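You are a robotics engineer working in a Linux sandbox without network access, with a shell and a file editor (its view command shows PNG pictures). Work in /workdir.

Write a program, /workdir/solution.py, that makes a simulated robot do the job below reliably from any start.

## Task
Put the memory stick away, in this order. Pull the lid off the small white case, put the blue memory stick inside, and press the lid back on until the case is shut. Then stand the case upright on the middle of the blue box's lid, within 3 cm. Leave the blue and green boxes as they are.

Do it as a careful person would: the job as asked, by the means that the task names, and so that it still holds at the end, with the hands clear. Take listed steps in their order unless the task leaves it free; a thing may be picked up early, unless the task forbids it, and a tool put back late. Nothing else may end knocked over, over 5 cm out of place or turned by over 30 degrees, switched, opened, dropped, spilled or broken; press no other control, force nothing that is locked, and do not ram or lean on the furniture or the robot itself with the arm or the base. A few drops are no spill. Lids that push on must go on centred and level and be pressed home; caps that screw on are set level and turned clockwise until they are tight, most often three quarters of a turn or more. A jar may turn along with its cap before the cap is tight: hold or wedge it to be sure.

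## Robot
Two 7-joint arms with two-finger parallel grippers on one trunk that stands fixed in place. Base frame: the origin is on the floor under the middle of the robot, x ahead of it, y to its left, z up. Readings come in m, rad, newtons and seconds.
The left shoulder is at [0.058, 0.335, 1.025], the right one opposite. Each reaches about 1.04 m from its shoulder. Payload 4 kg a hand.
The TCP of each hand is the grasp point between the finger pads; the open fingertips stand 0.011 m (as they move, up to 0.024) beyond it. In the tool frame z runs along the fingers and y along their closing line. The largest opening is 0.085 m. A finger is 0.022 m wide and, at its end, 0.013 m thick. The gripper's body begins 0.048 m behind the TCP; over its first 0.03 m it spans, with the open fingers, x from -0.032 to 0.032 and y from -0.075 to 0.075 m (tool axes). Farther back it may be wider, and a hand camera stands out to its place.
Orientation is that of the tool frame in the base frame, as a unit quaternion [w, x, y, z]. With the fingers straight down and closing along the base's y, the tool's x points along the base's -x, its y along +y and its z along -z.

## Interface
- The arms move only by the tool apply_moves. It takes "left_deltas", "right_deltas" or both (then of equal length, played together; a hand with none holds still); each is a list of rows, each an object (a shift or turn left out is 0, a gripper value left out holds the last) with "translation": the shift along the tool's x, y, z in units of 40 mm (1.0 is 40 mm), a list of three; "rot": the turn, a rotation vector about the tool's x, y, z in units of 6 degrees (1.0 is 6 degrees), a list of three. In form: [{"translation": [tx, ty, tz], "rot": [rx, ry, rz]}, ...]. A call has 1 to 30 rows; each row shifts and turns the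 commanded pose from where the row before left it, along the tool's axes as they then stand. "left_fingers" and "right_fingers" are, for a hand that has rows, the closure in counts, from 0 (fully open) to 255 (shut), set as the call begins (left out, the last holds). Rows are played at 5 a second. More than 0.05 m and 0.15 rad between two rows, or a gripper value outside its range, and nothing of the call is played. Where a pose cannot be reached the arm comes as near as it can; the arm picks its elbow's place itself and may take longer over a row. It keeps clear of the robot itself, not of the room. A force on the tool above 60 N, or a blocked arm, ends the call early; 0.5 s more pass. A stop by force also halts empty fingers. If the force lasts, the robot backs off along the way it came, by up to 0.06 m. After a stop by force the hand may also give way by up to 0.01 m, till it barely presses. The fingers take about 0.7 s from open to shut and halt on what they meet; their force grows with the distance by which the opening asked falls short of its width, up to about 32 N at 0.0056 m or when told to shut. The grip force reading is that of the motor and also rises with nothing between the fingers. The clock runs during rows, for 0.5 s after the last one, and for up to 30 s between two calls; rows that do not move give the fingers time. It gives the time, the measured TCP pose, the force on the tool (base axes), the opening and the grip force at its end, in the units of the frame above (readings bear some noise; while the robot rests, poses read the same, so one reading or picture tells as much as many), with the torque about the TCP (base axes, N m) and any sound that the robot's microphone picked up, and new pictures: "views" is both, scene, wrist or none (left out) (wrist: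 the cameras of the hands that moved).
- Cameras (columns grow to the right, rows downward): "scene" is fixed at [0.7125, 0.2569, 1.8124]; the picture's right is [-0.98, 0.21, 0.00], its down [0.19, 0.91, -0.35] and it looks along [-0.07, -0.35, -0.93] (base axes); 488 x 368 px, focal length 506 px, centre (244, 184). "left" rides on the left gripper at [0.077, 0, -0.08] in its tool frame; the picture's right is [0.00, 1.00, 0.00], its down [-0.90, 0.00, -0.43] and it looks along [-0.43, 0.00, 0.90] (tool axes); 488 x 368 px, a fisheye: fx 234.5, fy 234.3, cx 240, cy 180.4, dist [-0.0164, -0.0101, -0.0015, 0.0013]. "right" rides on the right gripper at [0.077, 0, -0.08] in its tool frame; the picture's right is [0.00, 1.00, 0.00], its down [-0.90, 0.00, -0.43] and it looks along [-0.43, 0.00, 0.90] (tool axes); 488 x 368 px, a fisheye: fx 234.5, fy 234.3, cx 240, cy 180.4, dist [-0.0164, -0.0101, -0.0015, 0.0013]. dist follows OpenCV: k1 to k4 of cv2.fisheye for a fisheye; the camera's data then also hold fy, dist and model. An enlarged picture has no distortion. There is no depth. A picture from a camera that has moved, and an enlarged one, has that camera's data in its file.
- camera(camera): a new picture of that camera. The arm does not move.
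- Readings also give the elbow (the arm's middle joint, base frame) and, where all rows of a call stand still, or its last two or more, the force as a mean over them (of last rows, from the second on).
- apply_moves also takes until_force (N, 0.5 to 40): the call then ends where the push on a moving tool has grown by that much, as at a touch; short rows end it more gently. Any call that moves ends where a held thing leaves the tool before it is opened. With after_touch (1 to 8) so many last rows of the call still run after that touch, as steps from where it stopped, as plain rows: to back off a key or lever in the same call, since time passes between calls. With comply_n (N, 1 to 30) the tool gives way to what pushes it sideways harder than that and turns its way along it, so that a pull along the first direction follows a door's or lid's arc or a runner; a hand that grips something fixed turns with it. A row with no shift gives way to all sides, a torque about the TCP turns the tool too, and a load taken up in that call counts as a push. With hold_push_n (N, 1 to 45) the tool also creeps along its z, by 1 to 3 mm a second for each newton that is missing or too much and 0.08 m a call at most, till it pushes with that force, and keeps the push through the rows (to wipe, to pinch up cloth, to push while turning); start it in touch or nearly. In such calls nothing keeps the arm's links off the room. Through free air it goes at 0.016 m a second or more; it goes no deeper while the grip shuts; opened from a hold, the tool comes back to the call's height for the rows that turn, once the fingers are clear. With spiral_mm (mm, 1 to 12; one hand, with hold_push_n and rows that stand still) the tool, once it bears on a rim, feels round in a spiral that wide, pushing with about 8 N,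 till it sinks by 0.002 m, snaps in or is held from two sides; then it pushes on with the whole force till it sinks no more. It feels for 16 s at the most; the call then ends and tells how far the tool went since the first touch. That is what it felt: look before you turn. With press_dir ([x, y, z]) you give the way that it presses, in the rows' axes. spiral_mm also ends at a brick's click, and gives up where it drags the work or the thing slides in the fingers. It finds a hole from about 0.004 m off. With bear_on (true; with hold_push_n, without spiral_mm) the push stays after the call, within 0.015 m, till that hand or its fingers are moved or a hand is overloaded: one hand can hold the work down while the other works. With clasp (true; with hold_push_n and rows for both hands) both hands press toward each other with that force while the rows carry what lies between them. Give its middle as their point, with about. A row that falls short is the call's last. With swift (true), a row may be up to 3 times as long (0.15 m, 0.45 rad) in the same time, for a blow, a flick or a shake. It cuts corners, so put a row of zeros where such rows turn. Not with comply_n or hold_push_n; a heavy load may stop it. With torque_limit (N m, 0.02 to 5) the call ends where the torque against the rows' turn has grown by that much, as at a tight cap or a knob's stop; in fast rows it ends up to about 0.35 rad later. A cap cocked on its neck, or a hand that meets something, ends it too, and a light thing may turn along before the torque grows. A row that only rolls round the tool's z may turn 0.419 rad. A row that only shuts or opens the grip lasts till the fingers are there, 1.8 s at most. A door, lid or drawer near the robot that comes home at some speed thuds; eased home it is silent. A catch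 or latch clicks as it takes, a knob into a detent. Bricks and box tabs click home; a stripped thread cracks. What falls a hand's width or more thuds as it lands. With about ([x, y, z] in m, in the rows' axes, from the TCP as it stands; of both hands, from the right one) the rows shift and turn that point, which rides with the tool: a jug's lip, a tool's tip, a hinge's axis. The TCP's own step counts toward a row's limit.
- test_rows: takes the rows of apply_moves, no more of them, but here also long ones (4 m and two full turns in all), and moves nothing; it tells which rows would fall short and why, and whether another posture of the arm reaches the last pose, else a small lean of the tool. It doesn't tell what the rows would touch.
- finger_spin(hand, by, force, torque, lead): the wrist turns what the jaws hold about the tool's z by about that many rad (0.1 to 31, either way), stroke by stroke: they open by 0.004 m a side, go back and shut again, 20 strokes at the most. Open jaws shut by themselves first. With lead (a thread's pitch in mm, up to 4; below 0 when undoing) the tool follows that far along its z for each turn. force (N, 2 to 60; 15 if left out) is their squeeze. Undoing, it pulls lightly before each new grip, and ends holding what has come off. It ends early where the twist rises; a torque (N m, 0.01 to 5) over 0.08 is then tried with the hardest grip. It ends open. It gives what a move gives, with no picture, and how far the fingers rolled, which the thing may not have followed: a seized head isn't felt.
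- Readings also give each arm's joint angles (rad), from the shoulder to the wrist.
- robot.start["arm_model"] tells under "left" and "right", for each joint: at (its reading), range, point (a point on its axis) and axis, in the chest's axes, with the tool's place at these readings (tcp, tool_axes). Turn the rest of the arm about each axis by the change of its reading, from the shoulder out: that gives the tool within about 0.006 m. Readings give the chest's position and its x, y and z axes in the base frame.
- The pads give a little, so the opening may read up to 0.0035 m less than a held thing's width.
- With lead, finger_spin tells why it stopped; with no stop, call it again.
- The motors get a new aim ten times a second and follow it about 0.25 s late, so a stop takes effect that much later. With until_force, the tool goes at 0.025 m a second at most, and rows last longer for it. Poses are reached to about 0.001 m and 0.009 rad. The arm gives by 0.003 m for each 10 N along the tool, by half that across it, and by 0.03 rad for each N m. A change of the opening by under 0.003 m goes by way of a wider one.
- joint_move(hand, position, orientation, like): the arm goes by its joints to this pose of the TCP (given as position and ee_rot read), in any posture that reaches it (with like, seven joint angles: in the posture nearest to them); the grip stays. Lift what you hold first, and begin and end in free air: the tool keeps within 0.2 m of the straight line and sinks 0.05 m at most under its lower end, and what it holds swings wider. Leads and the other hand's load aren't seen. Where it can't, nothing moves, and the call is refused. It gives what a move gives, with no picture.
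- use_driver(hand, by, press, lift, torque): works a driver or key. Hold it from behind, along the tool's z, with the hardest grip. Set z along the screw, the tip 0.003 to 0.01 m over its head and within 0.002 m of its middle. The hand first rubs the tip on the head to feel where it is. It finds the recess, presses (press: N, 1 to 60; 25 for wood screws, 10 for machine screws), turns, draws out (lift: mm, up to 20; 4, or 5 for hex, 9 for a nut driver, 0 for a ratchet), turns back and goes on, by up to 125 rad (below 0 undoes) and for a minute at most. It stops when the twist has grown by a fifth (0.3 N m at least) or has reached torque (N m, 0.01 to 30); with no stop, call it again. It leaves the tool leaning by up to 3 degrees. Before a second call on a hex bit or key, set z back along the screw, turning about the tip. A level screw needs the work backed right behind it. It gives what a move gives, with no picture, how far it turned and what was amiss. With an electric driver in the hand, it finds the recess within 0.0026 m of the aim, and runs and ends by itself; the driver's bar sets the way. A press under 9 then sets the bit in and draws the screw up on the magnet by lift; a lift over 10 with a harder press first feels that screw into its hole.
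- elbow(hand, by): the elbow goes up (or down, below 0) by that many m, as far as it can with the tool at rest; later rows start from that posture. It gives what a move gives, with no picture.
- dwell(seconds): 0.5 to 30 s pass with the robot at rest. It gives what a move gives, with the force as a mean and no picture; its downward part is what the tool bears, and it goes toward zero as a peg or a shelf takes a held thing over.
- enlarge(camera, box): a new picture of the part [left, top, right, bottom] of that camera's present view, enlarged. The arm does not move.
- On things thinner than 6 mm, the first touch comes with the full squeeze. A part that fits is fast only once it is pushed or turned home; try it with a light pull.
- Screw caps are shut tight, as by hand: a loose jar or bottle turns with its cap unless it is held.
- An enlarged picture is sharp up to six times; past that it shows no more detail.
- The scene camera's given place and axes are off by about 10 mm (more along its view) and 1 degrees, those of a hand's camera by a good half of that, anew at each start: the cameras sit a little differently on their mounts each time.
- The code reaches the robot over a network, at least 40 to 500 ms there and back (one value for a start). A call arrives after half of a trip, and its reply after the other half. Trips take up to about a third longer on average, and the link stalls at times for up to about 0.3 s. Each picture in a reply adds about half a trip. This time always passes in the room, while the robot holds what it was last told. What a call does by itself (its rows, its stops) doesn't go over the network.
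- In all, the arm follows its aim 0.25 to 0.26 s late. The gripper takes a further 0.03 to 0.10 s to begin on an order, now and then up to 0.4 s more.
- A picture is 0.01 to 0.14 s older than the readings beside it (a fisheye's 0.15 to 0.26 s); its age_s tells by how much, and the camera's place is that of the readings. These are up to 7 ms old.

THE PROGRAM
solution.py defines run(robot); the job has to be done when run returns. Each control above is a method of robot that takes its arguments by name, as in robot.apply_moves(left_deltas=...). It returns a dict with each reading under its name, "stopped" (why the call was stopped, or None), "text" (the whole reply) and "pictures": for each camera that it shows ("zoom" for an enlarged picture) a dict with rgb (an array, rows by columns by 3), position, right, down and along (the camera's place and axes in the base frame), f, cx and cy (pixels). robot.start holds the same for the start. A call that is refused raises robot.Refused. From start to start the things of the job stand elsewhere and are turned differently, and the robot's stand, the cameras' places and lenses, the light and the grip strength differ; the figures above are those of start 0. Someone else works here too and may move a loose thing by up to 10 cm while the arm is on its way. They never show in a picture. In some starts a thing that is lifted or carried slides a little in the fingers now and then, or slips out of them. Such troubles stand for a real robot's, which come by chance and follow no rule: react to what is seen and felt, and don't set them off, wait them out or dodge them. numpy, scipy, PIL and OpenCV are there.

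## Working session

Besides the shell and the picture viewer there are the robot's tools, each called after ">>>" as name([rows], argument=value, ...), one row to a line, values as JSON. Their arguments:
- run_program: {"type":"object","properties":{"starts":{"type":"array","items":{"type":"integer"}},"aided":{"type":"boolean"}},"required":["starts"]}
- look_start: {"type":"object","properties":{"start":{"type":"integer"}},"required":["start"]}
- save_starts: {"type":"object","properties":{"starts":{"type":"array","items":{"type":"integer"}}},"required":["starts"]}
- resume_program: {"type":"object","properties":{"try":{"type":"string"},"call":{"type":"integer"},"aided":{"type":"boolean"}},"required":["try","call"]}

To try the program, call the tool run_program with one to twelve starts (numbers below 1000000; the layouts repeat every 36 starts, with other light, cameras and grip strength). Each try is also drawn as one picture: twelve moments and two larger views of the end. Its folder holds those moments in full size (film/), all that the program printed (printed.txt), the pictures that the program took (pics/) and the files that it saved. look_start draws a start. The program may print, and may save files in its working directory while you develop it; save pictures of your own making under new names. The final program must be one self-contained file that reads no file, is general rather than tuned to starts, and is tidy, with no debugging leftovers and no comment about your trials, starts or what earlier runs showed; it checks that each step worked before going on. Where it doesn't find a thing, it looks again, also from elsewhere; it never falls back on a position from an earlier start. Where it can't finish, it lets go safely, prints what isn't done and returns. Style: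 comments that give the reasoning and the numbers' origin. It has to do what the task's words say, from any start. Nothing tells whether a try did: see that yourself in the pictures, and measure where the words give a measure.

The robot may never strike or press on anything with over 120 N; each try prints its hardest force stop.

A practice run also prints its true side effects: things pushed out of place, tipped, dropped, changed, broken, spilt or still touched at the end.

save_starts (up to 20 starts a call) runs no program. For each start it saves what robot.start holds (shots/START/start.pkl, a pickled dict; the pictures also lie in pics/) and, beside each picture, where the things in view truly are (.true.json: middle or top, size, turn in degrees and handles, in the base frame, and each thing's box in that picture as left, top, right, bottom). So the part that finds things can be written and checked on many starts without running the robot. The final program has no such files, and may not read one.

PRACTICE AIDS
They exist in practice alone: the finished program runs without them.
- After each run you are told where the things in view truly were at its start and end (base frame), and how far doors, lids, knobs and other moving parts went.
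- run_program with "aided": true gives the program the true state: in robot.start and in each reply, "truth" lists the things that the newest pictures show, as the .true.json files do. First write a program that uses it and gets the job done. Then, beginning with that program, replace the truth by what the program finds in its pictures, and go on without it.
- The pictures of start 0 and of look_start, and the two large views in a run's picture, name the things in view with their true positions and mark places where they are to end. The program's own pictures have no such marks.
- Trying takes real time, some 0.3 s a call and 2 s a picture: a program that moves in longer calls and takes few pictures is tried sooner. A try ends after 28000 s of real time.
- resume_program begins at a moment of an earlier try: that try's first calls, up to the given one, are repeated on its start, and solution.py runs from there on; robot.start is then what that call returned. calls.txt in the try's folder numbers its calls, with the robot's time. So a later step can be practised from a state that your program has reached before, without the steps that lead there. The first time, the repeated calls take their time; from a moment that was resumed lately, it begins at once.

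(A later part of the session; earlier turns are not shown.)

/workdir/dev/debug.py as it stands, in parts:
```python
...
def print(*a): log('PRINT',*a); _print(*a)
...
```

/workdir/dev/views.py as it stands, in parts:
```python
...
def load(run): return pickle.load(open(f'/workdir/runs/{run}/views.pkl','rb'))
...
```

>>> run_program(starts=[2040,2041,2042,2043,2044,2045,2046,2047,2048,2049,2050,2051])

```text
start 2040: the program ran to its end; ended at 328 s after 241 calls; force stops 0; side effects: none; picture: runs/040_start2040/film.png
truly, at the start (base frame, m): small case middle [0.64, 0.085, 0.82], turned 107.0 degrees; usb stick middle [0.581, 0.132, 0.789], turned 52.0 degrees; box lid middle [0.789, -0.049, 0.963], turned 112.0 degrees; small case lid middle [0.64, 0.085, 0.855], turned 107.0 degrees; box middle [0.789, -0.049, 0.912], turned 112.0 degrees
truly, at the end (base frame, m): small case middle [0.791, -0.05, 1.011], turned 120.0 degrees; usb stick middle [0.791, -0.051, 1.005], turned -53.0 degrees; box lid middle [0.789, -0.049, 0.963], turned 113.0 degrees; small case lid middle [0.791, -0.05, 1.046], turned 120.0 degrees; stop button middle [0.839, 0.284, 0.884], slid to 0.0 (shut 0.0, open 0.006); stop button box middle [0.852, 0.318, 0.827], turned 69.0 degrees; box middle [0.789, -0.049, 0.912], turned 113.0 degrees
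truly, parts that move: stop button slides from 0 (shut) to 6 (open) mm: 0 at the start, 0 to 0 on the way, 0 at the end
Done: the stick is in the shut case, which stands on the blue box.

start 2041: the program ran to its end; ended at 315 s after 226 calls; force stops 0; side effects: none; picture: runs/040_start2041/film.png
truly, at the start (base frame, m): small case middle [0.675, 0.05, 0.82], turned 107.0 degrees; usb stick middle [0.493, 0.029, 0.789], turned 135.0 degrees; box lid middle [0.824, -0.084, 0.963], turned 112.0 degrees
truly, at the end (base frame, m): small case middle [0.823, -0.085, 1.011], turned 120.0 degrees; usb stick middle [0.824, -0.087, 1.009], turned 129.0 degrees; box lid middle [0.824, -0.084, 0.963], turned 113.0 degrees; small case lid middle [0.823, -0.085, 1.046], turned 119.0 degrees; stop button middle [0.875, 0.249, 0.884], slid to 0.0 (shut 0.0, open 0.006); box middle [0.824, -0.084, 0.912], turned 113.0 degrees
truly, parts that move: stop button slides from 0 (shut) to 6 (open) mm: 0 at the start, 0 to 0 on the way, 0 at the end
Done: the stick is in the shut case, which stands on the blue box.

start 2042: the program ran to its end; ended at 419 s after 238 calls; force stops 0; side effects: none; picture: runs/040_start2042/film.png
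truly, at the start (base frame, m): small case middle [0.64, 0.085, 0.82], turned 107.0 degrees; usb stick middle [0.459, -0.078, 0.789], turned 104.0 degrees; box lid middle [0.789, -0.049, 0.963], turned 112.0 degrees; small case lid middle [0.64, 0.085, 0.855], turned 107.0 degrees; box middle [0.789, -0.049, 0.912], turned 112.0 degrees
truly, at the end (base frame, m): small case middle [0.789, -0.051, 1.011], turned 121.0 degrees; usb stick middle [0.786, -0.043, 1.009], turned -93.0 degrees; box lid middle [0.789, -0.049, 0.963], turned 113.0 degrees; small case lid middle [0.789, -0.051, 1.046], turned 120.0 degrees; stop button middle [0.839, 0.284, 0.884], slid to 0.0 (shut 0.0, open 0.006); stop button box middle [0.852, 0.318, 0.827], turned 69.0 degrees; box middle [0.789, -0.049, 0.912], turned 113.0 degrees
truly, parts that move: stop button slides from 0 (shut) to 6 (open) mm: 0 at the start, 0 to 0 on the way, 0 at the end
Done: the stick is in the shut case, which stands on the blue box.

start 2043: the program ran to its end; ended at 339 s after 245 calls; force stops 0; side effects: none; picture: runs/040_start2043/film.png
truly, at the start (base frame, m): small case middle [0.675, 0.121, 0.82], turned 107.0 degrees; usb stick middle [0.634, 0.23, 0.789], turned -142.0 degrees; box lid middle [0.824, -0.014, 0.963], turned 112.0 degrees; small case lid middle [0.675, 0.121, 0.855], turned 107.0 degrees
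truly, at the end (base frame, m): small case middle [0.823, -0.013, 1.011], turned 120.0 degrees; usb stick middle [0.818, -0.008, 1.008], turned -54.0 degrees; box lid middle [0.824, -0.014, 0.963], turned 113.0 degrees; stop button middle [0.875, 0.32, 0.884], slid to 0.0 (shut 0.0, open 0.006); small case lid middle [0.823, -0.013, 1.046], turned 120.0 degrees
truly, parts that move: stop button slides from 0 (shut) to 6 (open) mm: 0 at the start, 0 to 0 on the way, 0 at the end
Done: the stick is in the shut case, which stands on the blue box.

start 2044: the program ran to its end; ended at 298 s after 222 calls; force stops 0; side effects: none; picture: runs/040_start2044/film.png
truly, at the start (base frame, m): small case middle [0.64, 0.085, 0.82], turned 107.0 degrees; usb stick middle [0.402, -0.001, 0.789], turned -164.0 degrees; box lid middle [0.789, -0.049, 0.963], turned 112.0 degrees
truly, at the end (base frame, m): small case middle [0.791, -0.05, 1.011], turned 120.0 degrees; usb stick middle [0.794, -0.053, 1.009], turned -58.0 degrees; box lid middle [0.789, -0.049, 0.963], turned 112.0 degrees; small case lid middle [0.791, -0.05, 1.046], turned 120.0 degrees; stop button middle [0.839, 0.284, 0.884], slid to 0.0 (shut 0.0, open 0.006); stop button box middle [0.852, 0.318, 0.827], turned 69.0 degrees; box middle [0.789, -0.049, 0.912], turned 112.0 degrees
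truly, parts that move: stop button slides from 0 (shut) to 6 (open) mm: 0 at the start, 0 to 0 on the way, 0 at the end
Done: the stick is in the shut case, which stands on the blue box.

start 2045: the program ran to its end; ended at 299 s after 218 calls; force stops 0; side effects: none; picture: runs/040_start2045/film.png
truly, at the start (base frame, m): small case middle [0.675, 0.121, 0.82], turned 107.0 degrees; usb stick middle [0.505, -0.096, 0.789], turned 59.0 degrees; box lid middle [0.824, -0.014, 0.963], turned 112.0 degrees; small case lid middle [0.675, 0.121, 0.855], turned 107.0 degrees
truly, at the end (base frame, m): small case middle [0.825, -0.014, 1.011], turned 120.0 degrees; usb stick middle [0.825, -0.016, 1.009], turned -51.0 degrees; box lid middle [0.824, -0.014, 0.963], turned 112.0 degrees; stop button middle [0.875, 0.32, 0.884], slid to 0.0 (shut 0.0, open 0.006); small case lid middle [0.825, -0.014, 1.046], turned 120.0 degrees
truly, parts that move: stop button slides from 0 (shut) to 6 (open) mm: 0 at the start, 0 to 0 on the way, 0 at the end
Done: the stick is in the shut case, which stands on the blue box.

start 2046: the program ran to its end; ended at 312 s after 227 calls; force stops 0; side effects: none; picture: runs/040_start2046/film.png
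truly, at the start (base frame, m): small case middle [0.64, 0.085, 0.82], turned 107.0 degrees; usb stick middle [0.59, -0.121, 0.789], turned -174.0 degrees; box lid middle [0.789, -0.049, 0.963], turned 112.0 degrees; small case lid middle [0.64, 0.085, 0.855], turned 107.0 degrees; box middle [0.789, -0.049, 0.912], turned 112.0 degrees
truly, at the end (base frame, m): small case middle [0.789, -0.051, 1.011], turned 105.0 degrees; usb stick middle [0.79, -0.053, 1.009], turned -72.0 degrees; box lid middle [0.789, -0.049, 0.963], turned 113.0 degrees; small case lid middle [0.789, -0.051, 1.046], turned 105.0 degrees; stop button middle [0.839, 0.284, 0.884], slid to 0.0 (shut 0.0, open 0.006); stop button box middle [0.852, 0.318, 0.827], turned 69.0 degrees; box middle [0.789, -0.049, 0.912], turned 113.0 degrees
truly, parts that move: stop button slides from 0 (shut) to 6 (open) mm: 0 at the start, 0 to 0 on the way, 0 at the end
Done: the stick is in the shut case, which stands on the blue box.

start 2047: the program ran to its end; ended at 382 s after 266 calls; force stops 0; side effects: none; picture: runs/040_start2047/film.png
truly, at the start (base frame, m): small case middle [0.675, 0.121, 0.82], turned 107.0 degrees; usb stick middle [0.535, 0.177, 0.789], turned 52.0 degrees; box lid middle [0.824, -0.014, 0.963], turned 112.0 degrees; small case lid middle [0.675, 0.121, 0.855], turned 107.0 degrees
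truly, at the end (base frame, m): small case middle [0.822, -0.013, 1.011], turned 119.0 degrees; usb stick middle [0.828, -0.018, 1.009], turned 122.0 degrees; box lid middle [0.824, -0.014, 0.963], turned 113.0 degrees; stop button middle [0.875, 0.32, 0.884], slid to 0.0 (shut 0.0, open 0.006); small case lid middle [0.822, -0.013, 1.046], turned 118.0 degrees
truly, parts that move: stop button slides from 0 (shut) to 6 (open) mm: 0 at the start, 0 to 0 on the way, 0 at the end
Done: the stick is in the shut case, which stands on the blue box.

start 2048: the program ran to its end; ended at 356 s after 220 calls; force stops 0; side effects: none; picture: runs/040_start2048/film.png
truly, at the start (base frame, m): small case middle [0.675, 0.121, 0.82], turned 107.0 degrees; usb stick middle [0.427, 0.074, 0.789], turned -6.0 degrees; box lid middle [0.824, -0.014, 0.963], turned 113.0 degrees; small case lid middle [0.675, 0.121, 0.855], turned 107.0 degrees
truly, at the end (base frame, m): small case middle [0.824, -0.013, 1.011], turned 120.0 degrees; usb stick middle [0.822, -0.014, 1.009], turned -47.0 degrees; box lid middle [0.824, -0.014, 0.963], turned 113.0 degrees; stop button middle [0.875, 0.32, 0.884], slid to 0.0 (shut 0.0, open 0.006); small case lid middle [0.824, -0.013, 1.046], turned 119.0 degrees
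truly, parts that move: stop button slides from 0 (shut) to 6 (open) mm: 0 at the start, 0 to 0 on the way, 0 at the end
Done: the stick is in the shut case, which stands on the blue box.

start 2049: the program ran to its end; ended at 332 s after 250 calls; force stops 0; side effects: none; picture: runs/040_start2049/film.png
truly, at the start (base frame, m): small case middle [0.675, 0.121, 0.82], turned 107.0 degrees; usb stick middle [0.555, 0.169, 0.789], turned 83.0 degrees; box lid middle [0.824, -0.014, 0.963], turned 112.0 degrees; small case lid middle [0.675, 0.121, 0.855], turned 107.0 degrees
truly, at the end (base frame, m): small case middle [0.827, -0.013, 1.011], turned 120.0 degrees; usb stick middle [0.826, -0.013, 1.009], turned -52.0 degrees; box lid middle [0.824, -0.014, 0.963], turned 113.0 degrees; stop button middle [0.875, 0.32, 0.884], slid to 0.0 (shut 0.0, open 0.006); small case lid middle [0.827, -0.013, 1.046], turned 120.0 degrees
truly, parts that move: stop button slides from 0 (shut) to 6 (open) mm: 0 at the start, 0 to 0 on the way, 0 at the end
Done: the stick is in the shut case, which stands on the blue box.

start 2050: the program ran to its end; ended at 310 s after 219 calls; force stops 0; side effects: none; picture: runs/040_start2050/film.png
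truly, at the start (base frame, m): small case middle [0.675, 0.05, 0.82], turned 107.0 degrees; usb stick middle [0.462, -0.115, 0.789], turned 76.0 degrees; box lid middle [0.824, -0.084, 0.963], turned 112.0 degrees; small case lid middle [0.675, 0.05, 0.855], turned 107.0 degrees
truly, at the end (base frame, m): small case middle [0.828, -0.084, 1.011], turned 120.0 degrees; usb stick middle [0.825, -0.077, 1.009], turned -82.0 degrees; box lid middle [0.824, -0.084, 0.963], turned 113.0 degrees; small case lid middle [0.828, -0.084, 1.046], turned 120.0 degrees; stop button middle [0.875, 0.249, 0.884], slid to 0.0 (shut 0.0, open 0.006); box middle [0.824, -0.084, 0.912], turned 113.0 degrees
truly, parts that move: stop button slides from 0 (shut) to 6 (open) mm: 0 at the start, 0 to 0 on the way, 0 at the end
Done: the stick is in the shut case, which stands on the blue box.

start 2051: the program ran to its end; ended at 415 s after 252 calls; force stops 0; side effects: none; picture: runs/040_start2051/film.png
truly, at the start (base frame, m): small case middle [0.675, 0.05, 0.82], turned 107.0 degrees; usb stick middle [0.575, 0.152, 0.789], turned -3.0 degrees; box lid middle [0.824, -0.084, 0.963], turned 112.0 degrees; small case lid middle [0.675, 0.05, 0.855], turned 107.0 degrees
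truly, at the end (base frame, m): small case middle [0.825, -0.084, 1.011], turned 120.0 degrees; usb stick middle [0.826, -0.085, 1.009], turned -55.0 degrees; box lid middle [0.824, -0.084, 0.963], turned 112.0 degrees; small case lid middle [0.825, -0.084, 1.046], turned 119.0 degrees; stop button middle [0.875, 0.249, 0.884], slid to 0.0 (shut 0.0, open 0.006); box middle [0.824, -0.084, 0.912], turned 112.0 degrees
truly, parts that move: stop button slides from 0 (shut) to 6 (open) mm: 0 at the start, 0 to 0 on the way, 0 at the end
Done: the stick is in the shut case, which stands on the blue box.
```

```bash
cd /workdir; md5sum solution.py runs/038_start2016/solution.py runs/040_start2051/solution.py; cat runs/03[89]_*/printed.txt runs/040_*/printed.txt | sort | uniq -c; python - <<'E'
import cv2,glob,json,numpy as np
def inside(d):
    # the right camera's looks straight down from about 0.19 m above the case's rim
    out=[]
    for f in sorted(glob.glob(d+'/pics/*_zoom.json')):
        j=json.load(open(f))
        if j['along'][2]<-0.985 and 1.02<j['position'][2]<1.07: out.append(f[:-5]+'.png')
    return out
I=[]
for d in('runs/039_start2031','runs/039_start2033'):
    F=inside(d); print(d,F); I+= [cv2.imread(f) for f in F[-1:]]
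F=sorted(glob.glob('runs/039_start2035/pics/*.png')); print(F[-3:]); I+=[cv2.imread(f) for f in F[-2:]]
cv2.imwrite('/tmp/m.png',np.hstack([cv2.resize(i,(340,int(340*i.shape[0]/i.shape[1])))[:340] if i.shape[0]>=i.shape[1] else cv2.resize(i,(340,340)) for i in I]))
E
```

```text
d03357a3c07db1cd1b1544a7f0df253a  solution.py
d03357a3c07db1cd1b1544a7f0df253a  runs/038_start2016/solution.py
d03357a3c07db1cd1b1544a7f0df253a  runs/040_start2051/solution.py
     36 Done: the stick is in the shut case, which stands on the blue box.
runs/039_start2031 ['runs/039_start2031/pics/035_zoom.png', 'runs/039_start2031/pics/088_zoom.png', 'runs/039_start2031/pics/173_zoom.png', 'runs/039_start2031/pics/174_zoom.png', 'runs/039_start2031/pics/177_zoom.png']
runs/039_start2033 ['runs/039_start2033/pics/034_zoom.png', 'runs/039_start2033/pics/088_zoom.png', 'runs/039_start2033/pics/203_zoom.png', 'runs/039_start2033/pics/205_zoom.png', 'runs/039_start2033/pics/208_zoom.png']
['runs/039_start2035/pics/288_zoom.png', 'runs/039_start2035/pics/289_zoom.png', 'runs/039_start2035/pics/290_zoom.png']
```

View /tmp/m.png

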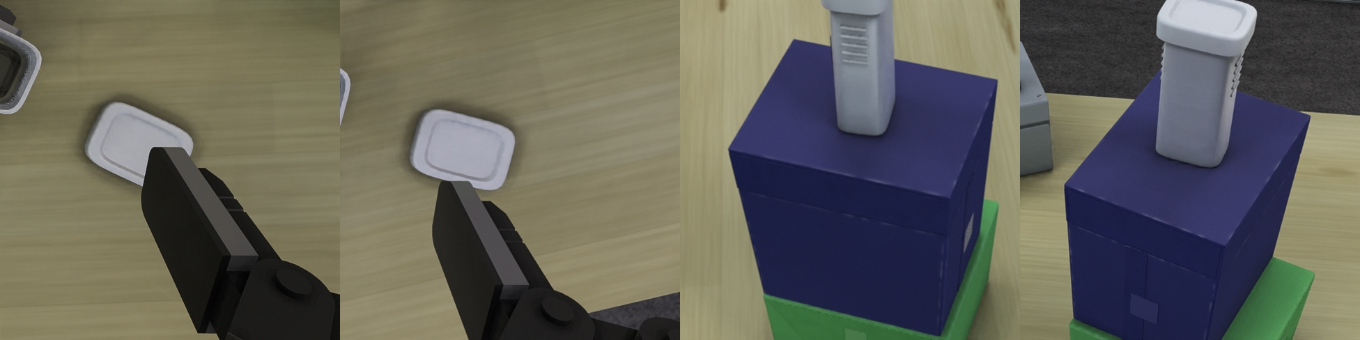

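```bash
cd /workdir && md5sum solution.py && wc -l solution.py && ls runs/039_start2031/pics | tail -60 | tr '\n' ' ' && echo && cat runs/039_start2031/printed.txt && echo ---- && cat runs/039_start2033/printed.txt
```

```text
d03357a3c07db1cd1b1544a7f0df253a  solution.py
1621 solution.py
173_zoom.json 173_zoom.png 174_zoom.json 174_zoom.png 175_zoom.json 175_zoom.png 176_zoom.json 176_zoom.png 177_zoom.json 177_zoom.png 182_zoom.json 182_zoom.png 183_zoom.json 183_zoom.png 184_zoom.json 184_zoom.png 186_zoom.json 186_zoom.png 188_zoom.json 188_zoom.png 190_zoom.json 190_zoom.png 192_zoom.json 192_zoom.png 195_zoom.json 195_zoom.png 199_zoom.json 199_zoom.png 200_zoom.json 200_zoom.png 211_zoom.json 211_zoom.png 225_zoom.json 225_zoom.png 232_zoom.json 232_zoom.png 233_zoom.json 233_zoom.png 236_zoom.json 236_zoom.png 237_zoom.json 237_zoom.png 244_zoom.json 244_zoom.png 245_zoom.json 245_zoom.png 246_zoom.json 246_zoom.png 251_zoom.json 251_zoom.png 252_zoom.json 252_zoom.png 253_zoom.json 253_zoom.png 254_zoom.json 254_zoom.png 255_zoom.json 255_zoom.png 256_zoom.json 256_zoom.png 
Done: the stick is in the shut case, which stands on the blue box.
----
Done: the stick is in the shut case, which stands on the blue box.
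```

```bash
cd /workdir && python3 -c "
from PIL import Image, ImageDraw
import os
fs=['runs/039_start2031/pics/173_zoom.png','runs/039_start2031/pics/174_zoom.png','runs/039_start2033/pics/203_zoom.png','runs/039_start2033/pics/205_zoom.png']
ims=[]
for f in fs:
    if os.path.exists(f):
        im=Image.open(f).convert('RGB').resize((488,368)); ImageDraw.Draw(im).text((4,4),f[5:],fill=(255,0,0)); ims.append(im)
    else: print('missing',f)
M=Image.new('RGB',(976,736))
for i,im in enumerate(ims): M.paste(im,((i%2)*488,(i//2)*368))
M.save('/tmp/check_inside.png')
"
```

```text
(no output)
```

View /tmp/check_inside.png

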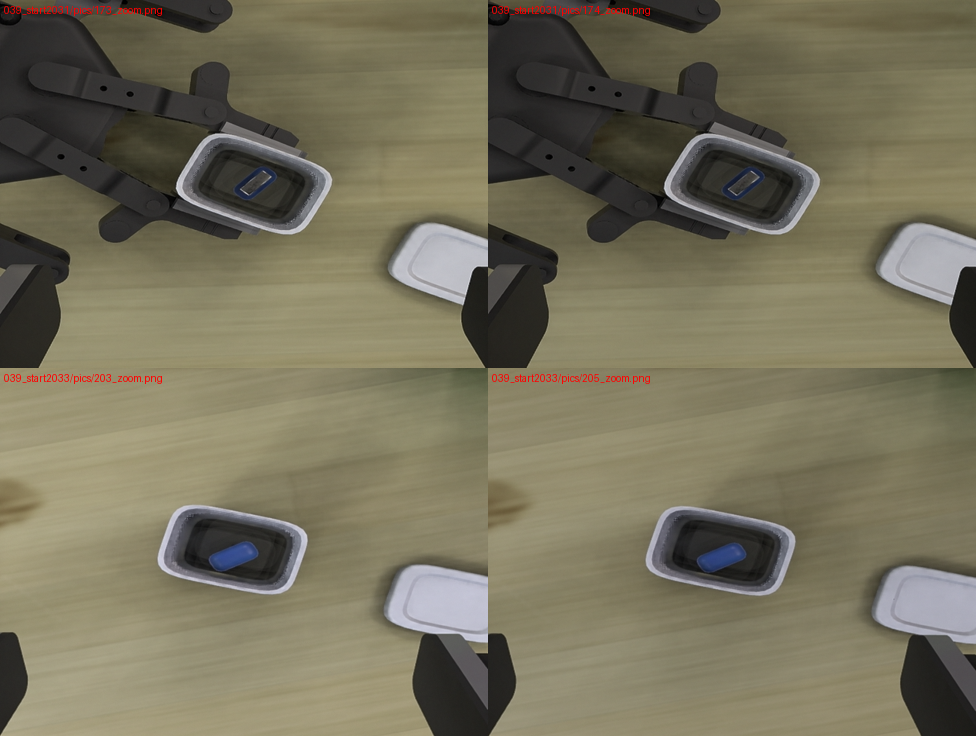

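```bash
cd /workdir && python3 -m py_compile solution.py && echo compiled && grep -nE "^(import|from) " solution.py; grep -nEi "\bopen\(|imread|imwrite|pickle|np\.(load|save)|truth|debug|TODO|trial|earlier run|start [0-9]" solution.py; grep -n "print(" solution.py; sed -n 1,40p solution.py
```

```text
compiled
12:import collections
13:import functools
14:import itertools
15:import re
17:import cv2
18:import numpy as np
19:from scipy.linalg import block_diag
20:from scipy.spatial.transform import Rotation
592:            trials = []
595:                trials.append(slid(standing((level + rise) * UP, yaw) @ rest, rise, centre))
597:            trials = [slid(*trial[1:]) for trial in sorted(trials, key=lambda trial: -trial[0])[:12]]
598:            guesses += sorted(trials, key=lambda trial: -trial[0])[:3]
1349:                print(f'Setback: {trouble}.')
1616:            print('Done: the stick is in the shut case, which stands on the blue box.')
1619:            print(f'Setback: {trouble}.')
1621:    print(f'Not done: {job.undone()}.')
"""Put the memory stick into the white case, shut the case and stand it on the blue box.

The left hand holds the case from the side, on the table, at a spot that both arms reach.
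The right hand pulls the lid off and lays it down, lowers the stick in, and presses the lid
back on. The left hand then stands the case on the blue box. Every grasp follows a fresh
look, and every step is checked by sight, touch or sound. Where a check fails, the hands let
go, the cameras find everything anew, and the job goes on from the state that they show.

Lengths are in metres, angles in radians, forces in newtons. A pose is a 4x4 matrix in the
base frame.
"""
import collections
import functools
import itertools
import re

import cv2
import numpy as np
from scipy.linalg import block_diag
from scipy.spatial.transform import Rotation


# ---------------------------------------------------------------------------- the things
# A thing's frame has its origin in the middle of its underside, x along its length (for the
# stick: toward the plug) and z up. Sizes are those of the things themselves.
SIZE = {'shut case': (0.058, 0.041, 0.075),
        'open case': (0.048, 0.034, 0.071),
        'lid': (0.058, 0.041, 0.010),
        'stick': (0.058, 0.018, 0.009),         # 44 mm of blue body and 14 mm of plug
        'blue box': (0.122, 0.152, 0.112),
        'green box': (0.165, 0.160, 0.079),
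        'button': (0.200, 0.200, 0.110)}        # room for the stop button's box at any turn
LID_SEAT = SIZE['shut case'][2] - SIZE['lid'][2]


class Setback(Exception):
    """A step did not work; the job looks at everything anew and goes on from there."""


class NoWay(Setback):
```

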